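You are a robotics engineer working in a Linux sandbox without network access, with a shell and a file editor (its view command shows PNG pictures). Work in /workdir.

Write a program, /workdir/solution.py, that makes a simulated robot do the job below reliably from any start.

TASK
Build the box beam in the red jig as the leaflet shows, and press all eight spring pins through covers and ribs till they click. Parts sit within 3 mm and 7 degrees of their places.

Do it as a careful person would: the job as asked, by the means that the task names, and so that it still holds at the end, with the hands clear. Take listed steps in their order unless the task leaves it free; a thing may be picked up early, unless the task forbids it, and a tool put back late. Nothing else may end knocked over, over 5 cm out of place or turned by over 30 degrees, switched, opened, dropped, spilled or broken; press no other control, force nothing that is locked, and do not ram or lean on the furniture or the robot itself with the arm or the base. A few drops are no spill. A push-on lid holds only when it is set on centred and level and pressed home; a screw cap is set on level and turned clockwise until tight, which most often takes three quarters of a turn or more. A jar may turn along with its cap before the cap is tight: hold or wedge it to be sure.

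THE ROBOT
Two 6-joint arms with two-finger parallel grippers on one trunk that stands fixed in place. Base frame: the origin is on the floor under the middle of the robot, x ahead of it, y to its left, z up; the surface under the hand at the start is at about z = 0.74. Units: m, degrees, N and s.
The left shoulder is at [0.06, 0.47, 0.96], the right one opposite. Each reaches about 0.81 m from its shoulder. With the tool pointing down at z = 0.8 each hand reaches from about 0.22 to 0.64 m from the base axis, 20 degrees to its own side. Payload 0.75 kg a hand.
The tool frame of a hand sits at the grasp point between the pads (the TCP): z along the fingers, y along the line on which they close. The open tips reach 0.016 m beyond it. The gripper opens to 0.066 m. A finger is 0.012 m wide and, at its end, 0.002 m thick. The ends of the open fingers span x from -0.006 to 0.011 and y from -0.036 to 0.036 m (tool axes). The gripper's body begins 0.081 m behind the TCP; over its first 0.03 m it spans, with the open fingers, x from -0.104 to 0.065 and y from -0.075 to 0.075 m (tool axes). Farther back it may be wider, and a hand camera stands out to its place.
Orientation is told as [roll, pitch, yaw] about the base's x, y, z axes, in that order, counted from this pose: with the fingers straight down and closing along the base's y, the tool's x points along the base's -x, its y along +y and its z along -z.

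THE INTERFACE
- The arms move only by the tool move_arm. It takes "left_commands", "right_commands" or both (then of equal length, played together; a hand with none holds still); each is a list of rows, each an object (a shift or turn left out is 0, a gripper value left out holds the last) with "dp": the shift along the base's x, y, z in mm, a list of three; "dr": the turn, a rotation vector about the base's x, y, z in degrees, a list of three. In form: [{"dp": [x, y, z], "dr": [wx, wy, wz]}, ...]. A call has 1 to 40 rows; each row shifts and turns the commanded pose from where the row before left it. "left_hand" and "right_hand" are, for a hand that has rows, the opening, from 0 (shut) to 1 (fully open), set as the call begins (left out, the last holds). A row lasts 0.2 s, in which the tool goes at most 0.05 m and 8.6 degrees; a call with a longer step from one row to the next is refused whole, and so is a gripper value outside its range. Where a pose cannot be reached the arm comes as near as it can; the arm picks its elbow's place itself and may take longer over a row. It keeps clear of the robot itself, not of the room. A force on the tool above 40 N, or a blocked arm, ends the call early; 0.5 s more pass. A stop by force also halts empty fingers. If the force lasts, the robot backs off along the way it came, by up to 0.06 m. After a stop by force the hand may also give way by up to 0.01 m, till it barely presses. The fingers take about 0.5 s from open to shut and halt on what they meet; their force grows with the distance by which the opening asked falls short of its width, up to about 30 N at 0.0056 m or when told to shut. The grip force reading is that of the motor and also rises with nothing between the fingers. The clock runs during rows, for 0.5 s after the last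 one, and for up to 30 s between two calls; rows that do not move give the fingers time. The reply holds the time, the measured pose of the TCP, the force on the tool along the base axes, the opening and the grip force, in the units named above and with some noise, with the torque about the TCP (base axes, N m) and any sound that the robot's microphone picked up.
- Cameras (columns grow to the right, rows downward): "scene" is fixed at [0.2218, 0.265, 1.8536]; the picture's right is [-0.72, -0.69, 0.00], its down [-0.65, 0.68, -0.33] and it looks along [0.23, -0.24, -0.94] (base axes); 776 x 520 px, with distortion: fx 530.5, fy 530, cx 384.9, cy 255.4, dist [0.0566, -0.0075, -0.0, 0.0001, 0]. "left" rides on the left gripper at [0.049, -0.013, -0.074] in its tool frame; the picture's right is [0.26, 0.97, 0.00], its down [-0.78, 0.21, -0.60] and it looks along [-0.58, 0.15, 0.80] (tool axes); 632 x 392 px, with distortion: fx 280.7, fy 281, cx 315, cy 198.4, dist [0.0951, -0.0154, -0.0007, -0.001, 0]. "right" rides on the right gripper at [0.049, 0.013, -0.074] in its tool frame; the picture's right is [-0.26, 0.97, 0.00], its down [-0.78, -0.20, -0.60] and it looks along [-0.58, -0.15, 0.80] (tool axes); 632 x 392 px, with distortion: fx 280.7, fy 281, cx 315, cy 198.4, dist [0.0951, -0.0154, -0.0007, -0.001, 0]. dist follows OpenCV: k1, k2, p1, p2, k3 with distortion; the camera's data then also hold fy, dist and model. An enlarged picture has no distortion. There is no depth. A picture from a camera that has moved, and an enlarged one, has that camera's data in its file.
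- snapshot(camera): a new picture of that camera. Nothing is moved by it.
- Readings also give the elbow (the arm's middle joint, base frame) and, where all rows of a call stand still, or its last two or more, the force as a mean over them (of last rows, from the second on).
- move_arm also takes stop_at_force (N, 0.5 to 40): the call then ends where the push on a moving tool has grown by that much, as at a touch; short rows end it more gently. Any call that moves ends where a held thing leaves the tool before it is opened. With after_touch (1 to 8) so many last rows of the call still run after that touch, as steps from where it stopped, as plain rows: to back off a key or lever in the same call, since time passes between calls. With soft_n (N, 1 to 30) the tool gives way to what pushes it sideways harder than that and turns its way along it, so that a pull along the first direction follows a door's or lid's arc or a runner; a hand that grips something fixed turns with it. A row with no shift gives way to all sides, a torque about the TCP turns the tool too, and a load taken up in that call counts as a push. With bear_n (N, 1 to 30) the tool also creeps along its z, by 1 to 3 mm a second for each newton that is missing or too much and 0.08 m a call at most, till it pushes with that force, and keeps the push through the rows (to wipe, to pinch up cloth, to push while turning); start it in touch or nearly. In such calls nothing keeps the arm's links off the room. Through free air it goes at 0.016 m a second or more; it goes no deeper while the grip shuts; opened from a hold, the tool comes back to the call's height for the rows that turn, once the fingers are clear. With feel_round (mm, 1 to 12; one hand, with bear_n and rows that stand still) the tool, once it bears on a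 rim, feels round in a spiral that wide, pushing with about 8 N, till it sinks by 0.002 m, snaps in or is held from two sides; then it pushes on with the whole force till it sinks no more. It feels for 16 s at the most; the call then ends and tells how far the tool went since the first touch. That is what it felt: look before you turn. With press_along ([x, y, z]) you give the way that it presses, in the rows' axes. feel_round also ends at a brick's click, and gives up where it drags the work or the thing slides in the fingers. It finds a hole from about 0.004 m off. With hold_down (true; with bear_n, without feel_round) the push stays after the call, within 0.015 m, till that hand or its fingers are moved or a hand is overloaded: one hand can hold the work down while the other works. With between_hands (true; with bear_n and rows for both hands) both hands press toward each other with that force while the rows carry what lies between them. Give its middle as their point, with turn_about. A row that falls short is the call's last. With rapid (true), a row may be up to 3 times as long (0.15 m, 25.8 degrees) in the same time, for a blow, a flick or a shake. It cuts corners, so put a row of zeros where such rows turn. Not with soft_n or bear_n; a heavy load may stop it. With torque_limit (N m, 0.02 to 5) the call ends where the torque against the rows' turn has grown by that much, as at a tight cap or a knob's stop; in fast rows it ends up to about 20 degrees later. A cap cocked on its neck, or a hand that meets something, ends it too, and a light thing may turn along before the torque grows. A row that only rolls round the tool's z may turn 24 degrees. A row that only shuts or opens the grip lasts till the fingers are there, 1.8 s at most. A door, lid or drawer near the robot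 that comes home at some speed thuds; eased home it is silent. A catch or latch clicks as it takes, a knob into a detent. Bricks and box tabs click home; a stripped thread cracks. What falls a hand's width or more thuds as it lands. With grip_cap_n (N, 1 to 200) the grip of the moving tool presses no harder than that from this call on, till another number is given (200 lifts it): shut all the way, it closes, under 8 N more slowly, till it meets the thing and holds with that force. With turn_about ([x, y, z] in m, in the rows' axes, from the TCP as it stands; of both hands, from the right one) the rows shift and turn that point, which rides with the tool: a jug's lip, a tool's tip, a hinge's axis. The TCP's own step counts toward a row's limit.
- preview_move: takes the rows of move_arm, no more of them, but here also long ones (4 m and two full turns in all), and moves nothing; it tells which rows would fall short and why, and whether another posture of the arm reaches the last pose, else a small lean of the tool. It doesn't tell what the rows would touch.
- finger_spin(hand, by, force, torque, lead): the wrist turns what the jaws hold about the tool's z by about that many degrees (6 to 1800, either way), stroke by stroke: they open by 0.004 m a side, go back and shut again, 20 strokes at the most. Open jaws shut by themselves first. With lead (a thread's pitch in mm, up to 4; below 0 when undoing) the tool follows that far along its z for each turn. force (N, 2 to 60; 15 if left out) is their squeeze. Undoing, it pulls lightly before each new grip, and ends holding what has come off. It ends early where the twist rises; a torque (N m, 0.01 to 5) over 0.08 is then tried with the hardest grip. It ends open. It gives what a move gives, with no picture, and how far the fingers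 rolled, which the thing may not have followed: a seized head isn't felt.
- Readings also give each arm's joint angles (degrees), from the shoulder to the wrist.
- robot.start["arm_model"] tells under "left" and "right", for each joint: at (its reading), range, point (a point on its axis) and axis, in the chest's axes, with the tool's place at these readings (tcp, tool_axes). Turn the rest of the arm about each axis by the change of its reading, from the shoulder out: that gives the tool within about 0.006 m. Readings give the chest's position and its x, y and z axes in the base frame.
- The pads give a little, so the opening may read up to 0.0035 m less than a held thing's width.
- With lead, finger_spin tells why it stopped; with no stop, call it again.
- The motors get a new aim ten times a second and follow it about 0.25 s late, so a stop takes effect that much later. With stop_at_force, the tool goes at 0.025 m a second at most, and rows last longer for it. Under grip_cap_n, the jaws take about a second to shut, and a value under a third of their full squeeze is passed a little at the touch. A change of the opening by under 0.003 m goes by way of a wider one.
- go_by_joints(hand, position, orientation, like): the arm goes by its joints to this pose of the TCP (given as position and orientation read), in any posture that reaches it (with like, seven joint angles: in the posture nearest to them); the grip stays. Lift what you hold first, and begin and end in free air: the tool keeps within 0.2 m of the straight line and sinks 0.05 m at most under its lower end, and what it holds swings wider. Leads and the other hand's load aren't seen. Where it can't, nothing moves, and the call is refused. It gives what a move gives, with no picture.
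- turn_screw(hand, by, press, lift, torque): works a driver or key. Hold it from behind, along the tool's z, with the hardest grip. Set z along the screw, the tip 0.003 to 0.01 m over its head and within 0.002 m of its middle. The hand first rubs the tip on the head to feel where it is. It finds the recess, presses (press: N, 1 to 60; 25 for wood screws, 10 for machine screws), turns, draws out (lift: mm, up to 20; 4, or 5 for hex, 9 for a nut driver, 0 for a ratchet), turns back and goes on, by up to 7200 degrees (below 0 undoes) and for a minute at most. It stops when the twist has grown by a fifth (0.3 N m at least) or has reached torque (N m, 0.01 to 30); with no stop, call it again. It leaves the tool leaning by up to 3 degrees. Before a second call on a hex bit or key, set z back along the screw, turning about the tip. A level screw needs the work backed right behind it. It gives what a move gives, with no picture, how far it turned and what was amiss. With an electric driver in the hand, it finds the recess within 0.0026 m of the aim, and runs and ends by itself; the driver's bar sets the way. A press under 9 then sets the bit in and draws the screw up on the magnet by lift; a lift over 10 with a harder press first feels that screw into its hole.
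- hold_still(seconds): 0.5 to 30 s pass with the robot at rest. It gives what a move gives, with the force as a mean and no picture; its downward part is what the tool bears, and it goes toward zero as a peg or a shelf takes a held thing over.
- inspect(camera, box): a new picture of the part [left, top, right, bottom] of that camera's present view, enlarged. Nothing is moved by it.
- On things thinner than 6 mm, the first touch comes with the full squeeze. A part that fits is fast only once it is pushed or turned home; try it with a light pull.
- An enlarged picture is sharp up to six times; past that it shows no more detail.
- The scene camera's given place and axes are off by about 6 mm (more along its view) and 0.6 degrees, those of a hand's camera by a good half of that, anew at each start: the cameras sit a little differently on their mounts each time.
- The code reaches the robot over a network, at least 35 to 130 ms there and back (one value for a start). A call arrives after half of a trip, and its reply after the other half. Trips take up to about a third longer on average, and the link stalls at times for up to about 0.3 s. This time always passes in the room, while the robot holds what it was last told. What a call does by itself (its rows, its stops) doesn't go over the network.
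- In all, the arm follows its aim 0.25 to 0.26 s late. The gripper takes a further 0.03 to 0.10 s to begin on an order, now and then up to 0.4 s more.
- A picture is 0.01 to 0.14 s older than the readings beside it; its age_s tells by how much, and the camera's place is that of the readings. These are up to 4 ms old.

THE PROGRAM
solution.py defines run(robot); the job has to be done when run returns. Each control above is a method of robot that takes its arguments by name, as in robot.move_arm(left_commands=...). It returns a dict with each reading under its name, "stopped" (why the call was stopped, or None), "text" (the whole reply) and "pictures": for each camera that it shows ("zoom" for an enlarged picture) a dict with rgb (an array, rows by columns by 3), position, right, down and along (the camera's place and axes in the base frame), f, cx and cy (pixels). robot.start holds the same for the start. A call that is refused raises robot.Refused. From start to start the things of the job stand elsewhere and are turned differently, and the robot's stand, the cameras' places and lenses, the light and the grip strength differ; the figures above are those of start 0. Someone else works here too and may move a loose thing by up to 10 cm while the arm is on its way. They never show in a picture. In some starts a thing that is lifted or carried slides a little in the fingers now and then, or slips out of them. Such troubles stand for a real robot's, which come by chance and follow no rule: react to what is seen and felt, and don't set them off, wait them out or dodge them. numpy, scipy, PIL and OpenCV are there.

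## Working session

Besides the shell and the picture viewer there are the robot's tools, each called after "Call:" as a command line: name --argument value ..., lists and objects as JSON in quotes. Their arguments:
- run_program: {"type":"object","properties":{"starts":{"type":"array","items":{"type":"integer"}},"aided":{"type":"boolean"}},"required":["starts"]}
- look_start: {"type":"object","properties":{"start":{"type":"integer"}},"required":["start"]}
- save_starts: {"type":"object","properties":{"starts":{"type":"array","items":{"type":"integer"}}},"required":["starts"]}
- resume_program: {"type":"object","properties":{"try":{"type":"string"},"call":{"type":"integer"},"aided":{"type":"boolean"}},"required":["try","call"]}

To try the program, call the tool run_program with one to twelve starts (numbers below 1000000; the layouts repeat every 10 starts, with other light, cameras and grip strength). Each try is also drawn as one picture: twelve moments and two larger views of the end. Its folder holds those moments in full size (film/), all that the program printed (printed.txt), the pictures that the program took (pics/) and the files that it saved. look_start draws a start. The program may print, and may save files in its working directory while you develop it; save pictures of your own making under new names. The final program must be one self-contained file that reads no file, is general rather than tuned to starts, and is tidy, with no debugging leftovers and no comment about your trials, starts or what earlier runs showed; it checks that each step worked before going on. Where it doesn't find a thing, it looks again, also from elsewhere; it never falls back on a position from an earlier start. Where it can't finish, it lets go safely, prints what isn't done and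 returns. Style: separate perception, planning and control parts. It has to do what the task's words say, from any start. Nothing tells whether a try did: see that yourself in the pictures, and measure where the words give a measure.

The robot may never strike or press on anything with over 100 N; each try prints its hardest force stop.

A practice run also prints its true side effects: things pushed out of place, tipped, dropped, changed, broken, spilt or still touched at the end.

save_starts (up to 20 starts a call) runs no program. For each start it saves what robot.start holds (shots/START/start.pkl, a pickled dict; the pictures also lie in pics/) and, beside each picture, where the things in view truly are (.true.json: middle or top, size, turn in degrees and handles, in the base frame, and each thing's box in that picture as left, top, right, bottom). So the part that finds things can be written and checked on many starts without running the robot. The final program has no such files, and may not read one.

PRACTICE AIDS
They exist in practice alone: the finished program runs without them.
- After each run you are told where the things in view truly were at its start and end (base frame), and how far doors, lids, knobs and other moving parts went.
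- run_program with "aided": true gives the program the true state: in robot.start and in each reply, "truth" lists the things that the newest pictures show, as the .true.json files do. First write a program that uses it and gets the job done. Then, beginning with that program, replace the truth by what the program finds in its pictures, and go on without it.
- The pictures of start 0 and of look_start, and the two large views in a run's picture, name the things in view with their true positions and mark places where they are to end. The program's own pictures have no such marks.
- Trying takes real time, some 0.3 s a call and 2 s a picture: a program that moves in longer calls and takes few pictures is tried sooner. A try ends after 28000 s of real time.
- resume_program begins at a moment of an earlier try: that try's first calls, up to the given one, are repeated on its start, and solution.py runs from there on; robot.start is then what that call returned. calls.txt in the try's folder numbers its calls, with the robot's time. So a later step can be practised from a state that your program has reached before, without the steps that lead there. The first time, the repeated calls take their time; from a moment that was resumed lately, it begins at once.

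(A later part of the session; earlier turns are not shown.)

```bash
cd /workdir && cat src/d_kinematics.py src/f_arm.py
```

```text
# ======================================================================================
# PLANNING: the arms' kinematics
# ======================================================================================

USED_JOINTS = [0, 1, 3, 4, 5, 6]


def about_y(degrees):
    c, s = np.cos(np.radians(degrees)), np.sin(np.radians(degrees))
    return np.array([[c, 0, s], [0, 1, 0], [-s, 0, c]])


def about_z(degrees):
    c, s = np.cos(np.radians(degrees)), np.sin(np.radians(degrees))
    return np.array([[c, -s, 0], [s, c, 0], [0, 0, 1]])


def read_pose(reply, side):
    rotation = Rotation.from_euler("xyz", reply[f"{side}_orientation"], degrees=True).as_matrix()
    return pose(1000 * np.array(reply[f"{side}_position"]), rotation @ POINTING_DOWN)


class Linkage:
    """An arm as its readings describe it: waist, shoulder, elbow and a wrist of three joints."""

    def __init__(self, model, chest):
        points = 1000 * (np.array(model["point"]) + chest)
        self.shoulder, self.sense = points[1], model["axis"][0][2]
        upper = points[3] - points[1]
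        self.upper, self.fore = np.linalg.norm(upper), np.linalg.norm(points[5] - points[3])
        self.hand = np.linalg.norm(1000 * (np.array(model["tcp"]) + chest) - points[5])
        self.crook = np.degrees(np.arctan2(upper @ np.cross(model["axis"][1], Z), upper[2])) - model["at"][1]
        self.limits = np.array(model["range"])[USED_JOINTS] + [2, -2]
        self.limits[2, 0] = self.crook + 6

    def chain(self, q):
        """The tool's pose, and a point on each joint's axis with that axis."""
        waist = about_z(self.sense * q[0])
        elbow = self.shoulder + self.upper * waist @ about_y(q[1] + self.crook)[:, 2]
        forearm = waist @ about_y(q[1] + q[2]) @ about_z(self.sense * q[3])
        wrist = elbow + self.fore * forearm[:, 2]
        tool = forearm @ about_y(q[4]) @ about_z(self.sense * q[5])
        points = np.array([self.shoulder, self.shoulder, elbow, wrist, wrist, wrist])
        axes = np.array([self.sense * Z, waist[:, 1], waist[:, 1],
                         self.sense * forearm[:, 2], forearm[:, 1], self.sense * tool[:, 2]])
        return pose(wrist + self.hand * tool[:, 2], tool), points, axes

    def tool(self, q):
        return self.chain(q)[0]

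    def jacobian(self, q):
        """The tool's nudge for one degree of each joint."""
        tool, points, axes = self.chain(q)
        return np.vstack([np.cross(axes, tool[:3, 3] - points).T * (np.pi / 180), axes.T])

    def solve(self, tools):
        """Joint angles for tool poses, with the elbow up and the wrist bent down; out of reach, at full stretch."""
        reach = tools[..., :3, 3] - self.hand * tools[..., :3, 2] - self.shoulder
        cosine = ((reach ** 2).sum(-1) - self.upper ** 2 - self.fore ** 2) / (2 * self.upper * self.fore)
        bend, bearing = np.arccos(np.clip(cosine, -1, 1)), np.arctan2(reach[..., 1], reach[..., 0])
        lean = (np.arctan2(np.hypot(reach[..., 0], reach[..., 1]), reach[..., 2])
                - np.arctan2(self.fore * np.sin(bend), self.upper + self.fore * np.cos(bend)))
        cb, sb, cp, sp = (f(a)[..., None] for a in (bearing, lean + bend) for f in (np.cos, np.sin))
        out = cb * tools[..., 0, :3] + sb * tools[..., 1, :3]
        across = cb * tools[..., 1, :3] - sb * tools[..., 0, :3]
        under, along = cp * out - sp * tools[..., 2, :3], sp * out + cp * tools[..., 2, :3]
        q = np.degrees(np.stack([self.sense * bearing, lean, bend, self.sense * np.arctan2(across[..., 2], under[..., 2]),
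                                 np.arccos(np.clip(along[..., 2], -1, 1)),
                                 self.sense * np.arctan2(along[..., 1], -along[..., 0])], -1))
        return q + [0, -self.crook, self.crook, 0, 0, 0]

    def blend(self, q, tool):
        """Joint angles from their coarse readings and the finer reading of the tool's pose."""
        weights = 1 / np.array([0.1, 0.1, 0.1, 0.05, 0.05, 0.05])
        rows = np.vstack([self.jacobian(q) * weights[:, None], np.eye(6) / 0.1])
        return q + np.linalg.lstsq(rows, np.r_[gap(self.tool(q), tool) * weights, np.zeros(6)], rcond=None)[0]

    def loads(self, q, payload):
        """Roughly the torque about each joint (N m) of the arm's own weight and of a payload (N)."""
        tool, points, axes = self.chain(q)
        lumps = [(8.0, points[2], 1), (5.0, points[3], 2), (7.0, (points[3] + tool[:3, 3]) / 2, 5),
                 (payload, carry(tool, 12 * Z), 5)]
        return sum(weight * (np.cross(at - points, -Z) * axes).sum(1) * (np.arange(6) <= last)
                   for weight, at, last in lumps) / 1000



class ArmModel:
    """An arm as it truly stands: its joints' zero points are off, and so is its camera's place beside the fingers."""

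    ERRORS = [1.5, 1.0, 1.0, 3.0, 2.0, 3.0, 2.0, 2.0, 2.0, 0.4, 0.4, 0.4]

    def __init__(self, start, side):
        self.side = side
        self.linkage = Linkage(start["arm_model"][side], start["chest position"])
        self.told_fingers = inverse(told_camera(start["pictures"][side])) @ read_pose(start, side)
        self.fingers = self.told_fingers
        self.errors = np.zeros(12)

    def tool(self, q, errors=None):
        errors = self.errors if errors is None else errors
        return self.linkage.tool(q + errors[:6]) @ nudged(np.eye(4), errors[6:])

    def camera(self, q, errors=None):
        return self.tool(q, errors) @ inverse(self.fingers)

    def joints(self, tools, near=None):
        q = self.linkage.solve(tools @ inverse(nudged(np.eye(4), self.errors[6:]))) - self.errors[:6]
        q[..., 5] = (q[..., 5] + 180) % 360 - 180
        if near is not None:
            q[..., 5] += 360 * np.round((near[5] - q[..., 5]) / 360)
        return q

    def strain(self, q):
        """A cost for postures near full stretch, near a straight wrist or near a joint's end; infinite past them."""
        bend, wrist = q[..., 2] - self.linkage.crook, q[..., 4]
        cost = (np.maximum(50 - bend, 0) / 18) ** 2 + (np.maximum(42 - wrist, 0) / 16) ** 2
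        cost += (np.maximum(np.abs(q[..., 5]) - 155, 0) / 8) ** 2 + (np.maximum(np.abs(q[..., 3]) - 70, 0) / 30) ** 2
        inside = ((q > self.linkage.limits[:, 0] + 2) & (q < self.linkage.limits[:, 1] - 2)).all(-1)
        return np.where(inside & (bend > 17) & (wrist > 13) & (np.abs(q[..., 3]) < 120), cost, np.inf)


class Calibration:
    """Finds both arms' errors and the jig's pose from the hand cameras' sightings of the jig and of the fingers."""

    def __init__(self, models, jig):
        self.models, self.sightings, self.finger_fits = models, [], {model: [] for model in models}
        self.prior = np.r_[np.zeros(24), jig[:2, 3], yaw_of(jig)]
        self.prior_doubt = np.r_[ArmModel.ERRORS, ArmModel.ERRORS, 15, 15, 1.0]
        self.terms, self.spread = self.prior.copy(), np.diag(self.prior_doubt ** 2)

    def jig(self, terms=None):
        x, y, yaw = (self.terms if terms is None else terms)[24:]
        return level_pose((x, y, TABLE), yaw)

    def _misfit(self, model, q, seen):
        """How far a pose seen from the camera is off the jig's, and how that changes with the terms."""
        first = 12 * self.models.index(model)

        def misfit(terms):
            return gap(self.jig(terms), model.camera(q, terms[first:first + 12]) @ seen)

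        now = misfit(self.terms)
        return now, np.column_stack([(misfit(self.terms + step) - now) / 0.01 for step in 0.01 * np.eye(27)])

    def expected_doubt(self, model, q):
        change = self._misfit(model, q, inverse(model.camera(q)) @ self.jig())[1]
        return change @ self.spread @ change.T + doubt(1.0, 0.3)

    def see_fingers(self, model, fit):
        """Takes a fit of the fingers, made in the camera's own frame."""
        fits = self.finger_fits[model]
        fits.append(fit)
        weights = [np.linalg.inv(f.spread + doubt(0.1, 0.05)) for f in fits]
        pull = sum(weight @ gap(model.told_fingers, f.at) for weight, f in zip(weights, fits))
        model.fingers = nudged(model.told_fingers, np.linalg.solve(sum(weights), pull))

    def see_jig(self, model, q, seen, spread):
        """Takes the jig's pose in the camera's frame, and solves for all terms anew; odd sightings count for less."""
        self.sightings.append((model, q, seen, np.linalg.inv(spread + doubt(0.35, 0.12))))
        for round_ in range(5):
            normal = np.diag(self.prior_doubt ** -2.0)
            pull = normal @ (self.prior - self.terms)
            for *sighting, weight in self.sightings:
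                misfit, change = self._misfit(*sighting)
                weight = weight / (1 + (misfit @ weight @ misfit / 40) * (round_ > 1))
                normal += change.T @ weight @ change
                pull -= change.T @ weight @ misfit
            self.spread = np.linalg.inv(normal)
            self.terms = self.terms + self.spread @ pull
        for model, errors in zip(self.models, self.terms[:24].reshape(2, 12)):
            model.errors = errors

# ======================================================================================
# CONTROL: the arms
# ======================================================================================


class Slack:
    """How far each joint trails its aim: a sag by gravity, and a play by friction. Learnt on the way."""

    def __init__(self):
        sag_per_load = [0, -0.145, -0.16, -0.3, -0.4, 0]
        play = [0.16, 0.35, 0.25, 0.12, 0.22, 0.12]
        play_per_load = [0, 0.06, 0.04, 0, 0, 0]
        self.terms = np.column_stack([sag_per_load, play, play_per_load, np.zeros(6), np.zeros(6)])
        self.doubts = np.array([np.diag([b, 0.15, d, 0.2, 0.05]) ** 2
                                for b, d in zip([0, .06, .12, .3, .3, 0], [0, .03, .04, .1, .1, 0])])

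    @staticmethod
    def _features(load, sense):
        return np.column_stack([load, sense, sense * np.abs(load), np.ones(6), sense])

    def lag(self, load, sense):
        return (self.terms * self._features(load, sense)).sum(1)

    def forget(self, distance):
        """Far from where they were learnt, the local terms count for less."""
        self.doubts[:, 3, 3] += min(distance / 200, 1) * 0.15 ** 2 + 0.01 ** 2
        self.doubts[:, 4, 4] += min(distance / 200, 1) * 0.05 ** 2 + 0.01 ** 2

    def learn(self, load, sense, lag, slid, noise):
        """A joint that slid shows its lag; one that stuck shows only that the lag is no smaller."""
        features = self._features(load, sense)
        surprise = lag - self.lag(load, sense)
        for joint in np.flatnonzero(slid | (surprise * sense > 0)):
            lever = self.doubts[joint] @ features[joint]
            gain = lever / (lever @ features[joint] + noise ** 2)
            self.terms[joint] += gain * surprise[joint]
            self.doubts[joint] -= np.outer(gain, lever)


class Setback(Exception):
    """A step did not work out; the message says what was seen or felt."""


class Arm:
    """Moves one arm to true poses, making up for its errors, its sag and its play."""

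    def __init__(self, robot, side):
        self.robot, self.side = robot, side
        self.model, self.slack = ArmModel(robot.start, side), Slack()
        self.linkage = self.model.linkage
        self.take(robot.start)
        self.command, self.aim, self.astray = self.read, self.q, True
        self.opening, self.load, self.parked = FULL_OPENING, None, False

    @property
    def tool(self):
        return self.model.tool(self.q)

    @property
    def width(self):
        return 1000 * float(self.reading("grip_width"))

    def reading(self, name):
        return np.array(self.reply[f"{self.side}_{name}"], float)

    def loads(self, q):
        return self.linkage.loads(q, self.load.kind.weight if self.load else 0.0)

    def take(self, reply):
        self.reply, self.read = reply, read_pose(reply, self.side)
        self.q = self.linkage.blend(self.reading("joint angles")[USED_JOINTS], self.read)

    def look(self, box=None):
        """A picture of the hand's camera, placed by the arm's model, in which the fingers count as a screen."""
        reply = self.robot.snapshot(camera=self.side) if box is None else self.robot.inspect(camera=self.side, box=box)
        picture = reply["pictures"][self.side if box is None else "zoom"]
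        self.read = told_camera(picture) @ self.model.told_fingers
        self.q = self.linkage.blend(self.q, self.read)
        view = View(picture, self.model.camera(self.q))
        view.screens = [(fingers_shape(self.width), self.tool)]
        return view

    def anchor(self):
        """Gives the robot an absolute command near the present pose, so that the commanded pose is known."""
        wanted = self.linkage.tool(self.q + self.slack.lag(self.loads(self.q), np.zeros(6)))
        place = wanted[:3, 3].round()
        angles = Rotation.from_matrix(wanted[:3, :3] @ POINTING_DOWN).as_euler("xyz", degrees=True).round()
        self.take(self.robot.go_by_joints(hand=self.side, position=(place / 1000).tolist(), orientation=angles.tolist(),
                                          like=np.insert(self.q, 2, 0).round(1).tolist()))
        self.command = pose(place, Rotation.from_euler("xyz", angles, degrees=True).as_matrix() @ POINTING_DOWN)
        self.aim, self.astray = self.linkage.solve(self.command), False

    def send(self, commands, opening=None, **options):
        """Sends the commanded pose through these poses. The robot rounds each row's shift to tenths."""
        rows = []
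        for command in commands:
            whole = gap(self.command, command)
            parts = int(max(np.linalg.norm(whole[:3]) / 48, np.linalg.norm(whole[3:]) / 8.3)) + 1
            for _ in range(parts):
                rows.append(np.r_[(whole[:3] / parts).round(1), (whole[3:] / parts).round(2)])
                self.command = nudged(self.command, rows[-1])
        if opening is not None and opening != self.opening:
            self.opening, options[f"{self.side}_hand"] = opening, min(opening / FULL_OPENING, 1.0)
        self.aim, self.parked, before = self.linkage.solve(self.command), False, self.read
        for first in range(0, len(rows), 40):
            listed = [{"dp": row[:3].tolist(), "dr": row[3:].tolist()} for row in rows[first:first + 40]]
            self.take(self.robot.move_arm(**{f"{self.side}_commands": listed}, **options))
            trouble = self.reply["stopped"] or ("out of reach" if "out of reach" in self.reply["text"] else None)
            if trouble:
                self.command, self.aim, self.astray = self.read, self.q, True
                raise Setback(f"the {self.side} arm's move ended early: {trouble}")
        self.slack.forget(np.linalg.norm(gap(before, self.read) * [1, 1, 1, 3, 3, 3]))

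    def grip(self, opening, **options):
        self.send([self.command], opening, **options)

    def carried(self, opening=None):
        """The hand and its load, each a (shape, pose in the tool's frame)."""
        hand = [(hand_shape(max(self.width, opening or 0) // 4 * 4 + 4, self.side), np.eye(4))]
        return hand + [(self.load.kind.shape, self.load.in_hand)] if self.load else hand

    def travel(self, goal, room, opening=None):
        """Goes over the things to a tool pose."""
        if self.astray:
            self.anchor()
        self.sweep(plan_path(self.model, self.q, goal, self.carried(opening), room), opening=opening)

    def glide(self, *tools, **options):
        """Goes through tool poses along straight lines."""
        if np.linalg.norm(gap(tools[-1], self.model.tool(self.model.joints(tools[-1])))) > 3:
            raise Setback(f"the {self.side} arm doesn't reach there")
        legs = zip((self.tool,) + tools, tools)
        self.sweep([q for start, end in legs for q in straight(self.model, start, end, self.q)], **options)

    def miss(self, goal, point):
        """The way from a point of the tool to where it would be in the goal pose."""
        return carry(goal, point) - carry(self.tool, point)

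    def step_to(self, goal, point, height, free=True):
        """A fine step down, which takes a point of the tool to a height over its place in the goal pose."""
        shift = self.miss(goal, point) + height * Z
        shift[:2] *= 0.8 * (np.linalg.norm(shift[:2]) > 0.3)
        self.nudge(shift, free)

    def lower(self, goal, point, heights, leeway, complaint):
        """Goes down by way of some heights over the goal pose, and complains if the tool stays behind."""
        for height in heights:
            self.step_to(goal, point, height, free=False)
            if -self.miss(goal, point)[2] > height + leeway:
                raise Setback(f"{complaint}, {-self.miss(goal, point)[2]:.0f} mm short")

    def line_up(self, goal, point, height, within):
        """Comes down till a point of the tool is at a height over its place in the goal pose, and in line with it."""
        for _ in range(4):
            self.glide(shifted(goal, (height + 18) * Z), shifted(goal, (height + 9) * Z))
            self.step_to(goal, point, height + 4)
            self.step_to(goal, point, height)
            if np.linalg.norm(self.miss(goal, point)[:2]) < within:
                break

    def park(self, room):
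        """Swings the arm out to its side, clear of the work and of the scene camera's view."""
        if not self.parked:
            outward = 1 if self.side == "left" else -1
            self.travel(pose(self.linkage.shoulder + (70, 250 * outward, 60), about_z(75 * outward) @ POINTING_DOWN), room)
            self.parked = True

    def sweep(self, path, free=True, **options):
        """Takes the joints through the path's angles, to within a millimetre or two at the tool."""
        begin = passed = self.q
        aims, sense = [self.aim], np.zeros(6)
        for q in path:
            moving = np.abs(q - passed) > 0.03
            turned = moving & (np.sign(q - passed) != sense)
            sense, begin = np.where(turned, np.sign(q - passed), sense), np.where(turned, passed, begin)
            if turned.any():
                aims.append(np.where(moving, passed + self.slack.lag(self.loads(passed), sense), aims[-1]))
            aims.append(np.where(moving, q + self.slack.lag(self.loads(q), sense), aims[-1]))
            passed = np.where(moving, q, passed)
        self.send([self.linkage.tool(aim) for aim in paced(np.clip(aims, *self.linkage.limits.T))], **options)
        if free:
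            self.slack.learn(self.loads(self.q), sense, self.aim - self.q, (self.q - begin) * sense > 0.2, 0.2)

    def nudge(self, shift, free=True, **options):
        """Shifts the tool finely. The command isn't turned, since small turns make the wrist jitter."""
        shift = self.linkage.tool(self.model.joints(shifted(self.tool, shift)))[:3, 3] - self.linkage.tool(self.q)[:3, 3]
        length = np.linalg.norm(shift)
        parts = [1 - rest / length for rest in (22, 12, 6, 2.2) if rest < length - 1.5] + [1]
        q, aim, command, commands, sense = self.q, self.aim, self.command, [], np.zeros(6)
        begin, start = self.q, self.linkage.tool(self.q)[:3, 3]
        for part in parts:
            load = self.loads(q)
            upper = np.maximum(self.slack.lag(load, np.ones(6)), aim - q)
            lower = np.minimum(self.slack.lag(load, -np.ones(6)), aim - q)
            moves, steers = self.linkage.jacobian(q)[:3], np.linalg.inv(self.linkage.jacobian(aim))[:, :3]
            wanted = start + part * shift - self.linkage.tool(q)[:3, 3]
            step = wanted.copy()
            for _ in range(40):
                lag = aim + steers @ step - q
                step += 0.6 * (wanted - moves @ (lag - np.clip(lag, lower, upper)))
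                step = wanted + np.clip(step - wanted, [-5, -5, -22], [5, 5, 22])
            if part == 1 and np.linalg.norm(step) < 2:
                commands.append(shifted(command, step + 2.2 * Z))
            command = shifted(command, step)
            commands.append(command)
            aim = self.linkage.solve(command)
            slid = aim - q - np.clip(aim - q, lower, upper)
            turned = (np.abs(slid) > 0.01) & (np.sign(slid) != sense)
            sense, begin = np.where(turned, np.sign(slid), sense), np.where(turned, q, begin)
            q = q + slid
        self.send(commands, **options)
        if free:
            sense = np.where(np.abs(self.q - begin) > 0.1, np.sign(self.q - begin), sense)
            self.slack.learn(self.loads(self.q), sense, self.aim - self.q, (self.q - begin) * sense > 0.1, 0.06)
```

```bash
cd /workdir && cat src/e_planning.py
```

```text
# ======================================================================================
# PLANNING: room for the hand, grasps, and ways from a part's place to its goal
# ======================================================================================

FULL_OPENING = 66.0
PLATFORM = box_shape((-200, -620, 700), (190, 620, 835))
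FREE_HEIGHT = TABLE + 100
HOVER = 35.0


@functools.lru_cache(maxsize=None)
def hand_shape(opening, side):
    """The room that a hand takes, in the tool's frame; all but the fingers have some to spare."""
    shape, half = Shape(), opening / 2
    sections = [(16, -3, 8, 0, 2.2), (-34, -19, 19, 3, 21), (-45, -22, 27, 3, 23), (-76, -27, 27, 3, 26)]
    for sign in (1, -1):
        rings = [[(x, sign * (half + y), z) for x, y in rectangle(*sides)] for z, *sides in sections]
        shape.solids += [np.vstack(rings[:2]), np.vstack(rings[1:])]
    camera = -13 if side == "left" else 13
    for low, high in (((-32, -78, -110), (27, 78, -73)), ((-118, -28, -143), (-55, 28, -87)),
                      ((20, camera - 17, -100), (68, camera + 17, -66)), ((-58, -36, -235), (40, 36, -106))):
        shape.solid(rectangle(low[0], high[0], low[1], high[1]), 2, low[2], high[2])
    return shape


def depth_in(planes, points):
    """The least distance of the points from the convex solids; below zero inside."""
    if not len(planes) or not len(points):
        return np.inf
    return float((planes[..., :3] @ points.T.astype(np.float32) + planes[..., 3:]).max(1).min())


class Room:
    """What a hand may run into above the table: some shapes, each a (shape, pose)."""

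    def __init__(self, things):
        self.things = [(shape, at, inverse(at), carry(at, shape.corners())) for shape, at in things]
        self.low = np.array([corners.min(0) for *_, corners in self.things]).reshape(-1, 3)
        self.high = np.array([corners.max(0) for *_, corners in self.things]).reshape(-1, 3)

    def clearance(self, shape, at, enough=8.0):
        """How far a shape stays from everything, up to enough."""
        solids = [carry(at, solid) for solid in shape.solids]
        corners, back = np.vstack(solids), inverse(at)
        low, high = (np.array([extreme(solid, 0) for solid in solids]) for extreme in (np.min, np.max))
        meets = ((low[:, None] < self.high + enough) & (high[:, None] > self.low - enough)).all(2)
        least = enough
        for index in np.flatnonzero(meets.any(0)):
            other, there, from_there, _ = self.things[index]
            least = min(least, depth_in(other.planes(), carry(from_there, corners)),
                        depth_in(shape.planes()[meets[:, index]], carry(back @ there, other.ridges())))
        return least


def raised(model, tool, points, height):
    """The tool lifted till these points of it are at that height, and drawn in as far as the reach asks."""
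    tool = shifted(tool, max(height - carry(tool, points)[:, 2].min(), 0) * Z)
    inward = unit((model.linkage.shoulder - tool[:3, 3] + model.linkage.hand * tool[:3, 2]) * [1, 1, 0])
    for _ in range(40):
        if model.joints(tool)[2] > model.linkage.crook + 19:
            break
        tool = shifted(tool, 4 * inward)
    return tool


def stand_off(model, tool, carried, room, back=40.0):
    """The tool drawn back along its fingers, and lifted till all that it carries is clear: a place to look from."""
    tool = shifted(tool, -back * tool[:3, 2])
    for _ in range(20):
        tool = raised(model, shifted(tool, 5 * Z), np.zeros((1, 3)), 0)
        if all(room.clearance(shape, tool @ at, 15) >= 15 for shape, at in carried):
            break
    return tool


def straight(model, start, end, near):
    steps = int(np.linalg.norm(gap(start, end)) / 30) + 1
    return [model.joints(nudged(start, gap(start, end) * k / steps), near) for k in range(1, steps + 1)]


def plan_path(model, q, goal, carried, room):
    """Joint angles that lead up, over the things and down to the goal. Carried: the (shape, pose) on the tool."""
    points = np.vstack([carry(at, shape.corners()) for shape, at in carried])
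    start, end = model.tool(q), model.joints(goal)
    trials = []
    for height, draw in itertools.product((0, 30, 70, 130), (0, 60, 140)):
        ups = [raised(model, tool, points, FREE_HEIGHT + height) for tool in (start, goal)]
        ins = [shifted(up, draw * unit((model.linkage.shoulder - up[:3, 3]) * [1, 1, 0])) for up in ups]
        first, last = model.joints(ins[0], q), model.joints(ins[1], end)
        between = [model.tool(step) for step in np.linspace(first, last, int(np.abs(last - first).max() / 12) + 3)]
        least = min(min(carry(tool, points)[:, 2].min() - FREE_HEIGHT + 20 for tool in between),
                    min(room.clearance(shape, tool @ at, 25) - 15 for tool in between[1:-1] for shape, at in carried))
        path = straight(model, start, ups[0], q) + [first, last, model.joints(ups[1], end)]
        trials.append((least, path + straight(model, ups[1], goal, end)))
        if least > 9:
            break
    return max(trials, key=lambda trial: trial[0])[1]


def paced(path, top=38.0, gain=9.0):
    """Samples of a path of joint angles, one a row, that gather speed gently and slow down for corners; then a rest."""
    legs = np.diff(path, axis=0) * [10, 10, 9, 5, 5, 5]
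    lengths = np.linalg.norm(legs, axis=1) + 1e-6
    marks, real = np.r_[0, np.cumsum(lengths)], np.flatnonzero(lengths > 0.5)
    bends = np.linalg.norm(np.diff(legs[real] / lengths[real, None], axis=0), axis=1)
    corners, limits = np.r_[0, marks[real[1:]], marks[-1]], gain / np.r_[2, np.maximum(bends, gain / top), 2]
    along, speed = [0.0], 0.0
    while along[-1] < marks[-1]:
        speed = min(top, speed + gain, np.sqrt(limits ** 2 + 2 * gain * np.abs(corners - along[-1] - speed / 2)).min())
        along.append(along[-1] + speed)
    along = np.r_[along[1:], along[-1]] * marks[-1] / along[-1]
    return np.column_stack([np.interp(along, marks, angles) for angles in path.T])


def viewpoint(model, target, distance, tilt, swing, roll):
    """A tool pose whose camera faces the target. The tool tilts away from the shoulder, swung aside, and is rolled."""
    away = target - model.linkage.shoulder
    rotation = about_z(np.degrees(np.arctan2(away[1], away[0])) + swing) @ about_y(-tilt) @ POINTING_DOWN @ about_z(roll)
    camera = pose(rotation=rotation) @ inverse(model.fingers)
    tool = pose(target - distance * camera[:3, 2] - camera[:3, 3], rotation)
    return raised(model, tool, hand_shape(FULL_OPENING, model.side).corners(), FREE_HEIGHT)


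class Grasp:
    """A pinch of a part: the tool's pose in the part's frame, the pinched point and the width between the pads.

    A grasp that isn't fine only serves to move the part to another place on the table.
    """

    def __init__(self, tool, point, width, cost=0.0, fine=True):
        self.tool, self.point, self.width, self.cost, self.fine = tool, np.array(point, float), width, cost, fine


TILTS = (0, 15, -15, 25, -25, 32, -32, 37, -37, 42, -42, 47, -47, 52, -52, 58, -58)


def fan(points, closing, up, width, floor, fine=True):
    """Pinches at some (point, cost), from above and tilted about the closing line, with the camera on either side.

    The fingers pass the point as far as they can while their lowest corner sinks no more than floor below it.
    """
    grasps = []
    for (point, cost), tilt, flip in itertools.product(points, TILTS, (1, -1)):
        toward, slope = -turn(tilt * closing) @ up, np.radians(abs(tilt))
        across = np.cross(flip * closing, toward)
        depth = min((floor - 5.5 * np.sin(slope)) / np.cos(slope), 8.0)
        tool = pose(point + (depth - 16) * toward - 2.5 * across, np.c_[across, flip * closing, toward])
        grasps.append(Grasp(tool, point, width, cost, fine))
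    return grasps


GRASPS = {
    CHANNEL: fan([((x, 0, 30), (x / 10) ** 2) for x in (0, 10, -10, 18, -18)], Y, Z, 54, 12),
    RIB: fan([((0, y, 34), (y / 14) ** 2) for y in (0, 8, -8, 15, -15)], X, Z, 18, 9)
    + fan([((-8, 0, 34), 3)], Y, Z, 60, 9, fine=False),
    BAFFLE: fan([((0, y, z), (y / 25) ** 2 + (z < 55) * 0.2) for y in (0, 10, -10, 19, -19) for z in (57, 46)], X, Z, 2, 8),
    COVER: fan([((x, 0, 11), (x / 28) ** 2) for x in (0, 15, -15, 30, -30, 45, -45)], Y, Z, 15, 7),
    PIN: fan([((0, 0, 29), 0), ((0, 0, 23), 0.3)], Y, -X, 12, 5.4)
    + fan([((0, 0, 22.5), 5)], Z, -X, 45, 4.4, fine=False),
}
SPARES = (20, 12, 7)
SKEWS = {RIB: (15, 30), COVER: (12, 24, 36), PIN: (12, 24, 36, 48, 58)}


class Reach:
    """What each grasp of a part costs one arm at each of some poses. Crowding is looked into only when asked.

    With skews there is one pose, and the hand comes turned about the upright by each of these angles;
    the closing fingers then turn the part square.
    """

    def __init__(self, model, kind, grasps, poses, room, spares, rise=HOVER, skews=(0,), held=False):
        self.model, self.kind, self.grasps, self.room, self.spares, self.held = model, kind, grasps, room, spares, held
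        self.poses, self.skews = np.repeat(poses, len(skews), 0), np.tile(skews, len(poses))
        self.tools = self.poses[:, None] @ np.array([grasp.tool for grasp in grasps])
        pivots = carry(poses[0], [grasp.point for grasp in grasps])
        for place in np.flatnonzero(self.skews):
            self.tools[place] = [pose(pivot, about_z(self.skews[place])) @ shifted(tool, -pivot)
                                 for pivot, tool in zip(pivots, self.tools[place])]
        lifted = self.tools.copy()
        lifted[..., 2, 3] += rise
        self.cost = (model.strain(model.joints(self.tools)) + model.strain(model.joints(lifted))) / 2
        self.cost += ((self.skews != 0) + (self.skews / 22) ** 2)[:, None]
        self.cost += (np.maximum(np.degrees(np.arccos(-self.tools[..., 2, 2].clip(-1, 1))) - 52, 0) / 8) ** 2
        corners = hand_shape(grasps[0].width, model.side).corners()
        self.cost[(self.tools[..., 2, :3] @ corners.T).min(-1) + self.tools[..., 2, 3] < TABLE - 2 - 3 * held] = np.inf
        self.own = np.array([grasp.cost for grasp in grasps])
        self.openings = {}

    def only_fine(self):
        return np.where([grasp.fine for grasp in self.grasps], 0, np.inf)

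    def check(self, place, index):
        """Adds the cost of crowding and picks the opening; tells whether that had been done before."""
        if (place, index) in self.openings:
            return True
        own, tool, choices = Room([(self.kind.shape, self.poses[place])] * (not self.held)), self.tools[place, index], []
        for rank, spare in enumerate(self.spares if not self.skews[place] else (26, 38, 54)):
            opening = min(self.grasps[index].width + spare, FULL_OPENING)
            hand, least = hand_shape(opening, self.model.side), 5.0
            for rise in (0, 10, 24):
                least = min(least, self.room.clearance(hand, shifted(tool, rise * Z), 5.0))
                if least < 0.2 or own.clearance(hand, shifted(tool, rise * Z), 3.0) < (3 if self.skews[place] else 0.8):
                    break
            else:
                choices.append((0.3 * rank + ((5 - least) / 3) ** 2, opening))
                if least >= 5:
                    break
        if choices and self.skews[place]:
            squared = tool @ inverse(self.grasps[index].tool)
            choices = choices if self.room.clearance(self.kind.shape, squared, 1.0) > 0 else []
        crowding, self.openings[place, index] = min(choices, default=(np.inf, None))
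        self.cost[place, index] += crowding
        return False

    def check_best(self, index):
        return self.check(self.cost[:, index].argmin(), index)


class Move:
    """One carry of a part: who takes it and how, and where it goes: to its goal, onto the table, or to the other hand."""

    def __init__(self, cost, source, index, destination, final=False, taker=None):
        place = source.cost[:, index].argmin()
        self.cost, self.side, self.grasp = cost, source.model.side, source.grasps[index]
        self.skew, self.taking_cost = source.skews[place], source.cost[place, index]
        self.approach = inverse(source.poses[place]) @ source.tools[place, index]
        self.opening, self.destination, self.final, self.taker = source.openings[place, index], destination, final, taker

    def rank(self):
        return self.cost - 2.5 * self.final

    def still_fits(self, model, kind, at, room):
        """Whether the grasp is about as good with the part in this pose; the opening is picked anew."""
        reach = Reach(model, kind, [self.grasp], [at], room, SPARES, skews=(self.skew,))
        reach.check(0, 0)
        self.opening = reach.openings[0, 0]
        return reach.cost[0, 0] < self.taking_cost + 2.5


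def direct_move(source, goal):
    while True:
        total = source.cost.min(0) + goal.cost.min(0) + source.own + source.only_fine()
        total += np.where(source.skews[source.cost.argmin(0)] != 0, 3, 0)
        index = total.argmin()
        if not np.isfinite(total[index]):
            return None
        if source.check_best(index) and goal.check_best(index):
            return Move(total[index], source, index, goal.poses[goal.cost[:, index].argmin()], final=True)


def staged_move(source, put, take, goal, spot_costs, limit):
    """Sets the part down where an arm can take it again in a grasp that suits the goal."""
    while True:
        taking, ending = source.cost.min(0) + source.own / 2, goal.cost.min(0) + goal.own + goal.only_fine()
        first, second = taking + put.cost, take.cost + ending
        total = first.min(1) + second.min(1) + spot_costs
        spot = total.argmin()
        if not total[spot] < limit:
            return None
        one, two = first[spot].argmin(), second[spot].argmin()
        if source.check_best(one) and goal.check_best(two) and put.check(spot, one) and take.check(spot, two):
            return Move(total[spot], source, one, put.poses[spot])


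def handed_move(source, give, take, goal, limit):
    """Holds the part out so that the other hand can take it in a grasp that suits the goal."""
    meeting = np.full((len(give.grasps), len(take.grasps)), np.inf)
    for giving, taking in zip(give.cost, take.cost):
        meeting = np.minimum(meeting, giving[:, None] + taking)
    meeting[give.tools[0, :, :3, 2] @ take.tools[0, :, :3, 2].T > 0.3] = np.inf
    tried = set()
    while True:
        total = meeting + (source.cost.min(0) + source.own / 2)[:, None] + goal.cost.min(0) + goal.own + goal.only_fine()
        one, two = np.unravel_index(total.argmin(), total.shape)
        if not total[one, two] < limit:
            return None
        if not (source.check_best(one) and goal.check_best(two)):
            continue
        spot = (give.cost[:, one] + take.cost[:, two]).argmin()
        opening = min(take.grasps[two].width + 16, FULL_OPENING)
        if (one, two) in tried:
            taking = Reach(take.model, take.kind, [take.grasps[two]], [take.poses[spot]], take.room, (16,))
            taking.openings[0, 0] = opening
            return Move(total[one, two], source, one, give.poses[spot], taker=Move(0, taking, 0, None))
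        giver = Room([(hand_shape(min(give.grasps[one].width + 16, FULL_OPENING), give.model.side), give.tools[spot, one])])
        hand = hand_shape(opening, take.model.side)
        least = min(giver.clearance(hand, shifted(take.tools[spot, two], rise * Z), 12) for rise in (0, 15, -15, 35, -35))
        meeting[one, two] += ((12 - least) / 6) ** 2 if least > 5 else np.inf
        tried.add((one, two))


def table_spots(kind, room, table_edge):
    """Poses in which a part can be set down on free table, and a cost for being near other things."""
    radius = np.linalg.norm(carry(kind.rests[0], kind.shape.corners())[:, :2], axis=1).max()
    places = np.array([(x, y) for x in np.arange(table_edge + radius + 15, 520, 22) for y in range(-396, 397, 22)])
    free = np.full(len(places), 200.0)
    for shape, _, _, corners in room.things:
        if shape is not PLATFORM:
            outline = cv2.convexHull(corners[:, :2].astype(np.float32))
            free = np.minimum(free, [-cv2.pointPolygonTest(outline, tuple(place), True) for place in places])
    costs = (np.maximum(radius + 45 - free, 0) / 30) ** 2 + (places[:, 0] < table_edge + radius + 30) * 0.2
    chosen = []
    for k in np.argsort(costs + np.abs(places[:, 1]) / 300):
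        if free[k] > 0.7 * radius + 12 and all(np.linalg.norm(places[k] - places[j]) > 30 for j in chosen):
            chosen.append(k)
    spots = [(level_pose((*places[k], TABLE), yaw) @ kind.rests[0], costs[k], free[k] > radius + 10)
             for k in chosen[:36] for yaw in range(0, 360 // len(kind.twins), 18)]
    spots = [(at, cost) for at, cost, roomy in spots if roomy or room.clearance(kind.shape, at, 10) >= 10]
    return [at for at, _ in spots], np.array([cost for _, cost in spots])


class Goal:
    """A part's place in the beam: the poses that fill it, and how far above them the part first meets the rest."""

    def __init__(self, kind, in_channel, rise):
        self.kind, self.in_channel, self.rise = kind, in_channel, rise

    def poses(self, channel):
        turns = [level_pose((0, 0, 0), yaw) for yaw in range(0, 360, 12)] if self.kind is PIN else self.kind.twins
        return [channel @ self.in_channel @ twin for twin in turns]


class Planner:
    """Finds the first carry of the cheapest way that takes a part to its goal."""

    def __init__(self, models, goal, channel, room, table_edge, later_room=None):
        self.models, self.goal, self.kind, self.room, self.table_edge = models, goal, goal.kind, room, table_edge
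        self.poses, self.later_room = goal.poses(channel), later_room or room
        self.ends = [self.end(model, GRASPS[self.kind]) for model in models]

    def end(self, model, grasps, held=False):
        return Reach(model, self.kind, grasps, self.poses, self.later_room, (4,), self.goal.rise + 12, held=held)

    def sources(self, at):
        skews = [0] + [sign * skew for skew in SKEWS.get(self.kind, ()) for sign in (1, -1)]
        return [Reach(model, self.kind, GRASPS[self.kind], [at], self.room, SPARES, skews=skews) for model in self.models]

    def from_table(self, at, direct=True):
        sources = self.sources(at)
        return self.best(sources, list(filter(None, map(direct_move, sources, self.ends))) if direct else [])

    def from_hand(self, model, grasp, direct=True):
        source = Reach(model, self.kind, [grasp], self.poses[:1], self.room, (4,), held=True)
        source.cost[:], source.openings[0, 0] = 0, None
        move = direct and direct_move(source, self.end(model, [grasp], held=True))
        return move if move and move.cost < 8 else self.best([source], [move] if move else [])

    def best(self, sources, moves):
        def limit():
            return min([move.rank() for move in moves], default=60)

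        if limit() > 0.3:
            if self.kind is BAFFLE:
                poses = [pose((x, y, 890), about_z(yaw)) for x in (330, 400) for y in (-60, 0, 60) for yaw in range(0, 360, 30)]
                room, later_room = Room([]), Room([])
            else:
                room, later_room = self.room, self.later_room
                poses, costs = table_spots(self.kind, later_room, self.table_edge)
            ends = [(Reach(end.model, self.kind, end.grasps, poses, later_room, (20,)), end)
                    for end in self.ends if poses and np.isfinite(end.cost).any()]
            for source in sources:
                if not (ends and np.isfinite(source.cost).any()):
                    continue
                put = Reach(source.model, self.kind, source.grasps, poses, room, (20,), held=source.held)
                for take, end in ends:
                    if self.kind is not BAFFLE:
                        moves += filter(None, [staged_move(source, put, take, end, costs, limit())])
                    elif take.model is not source.model:
                        moves += filter(None, [handed_move(source, put, take, end, limit())])
        return min(moves, key=Move.rank, default=None)
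```

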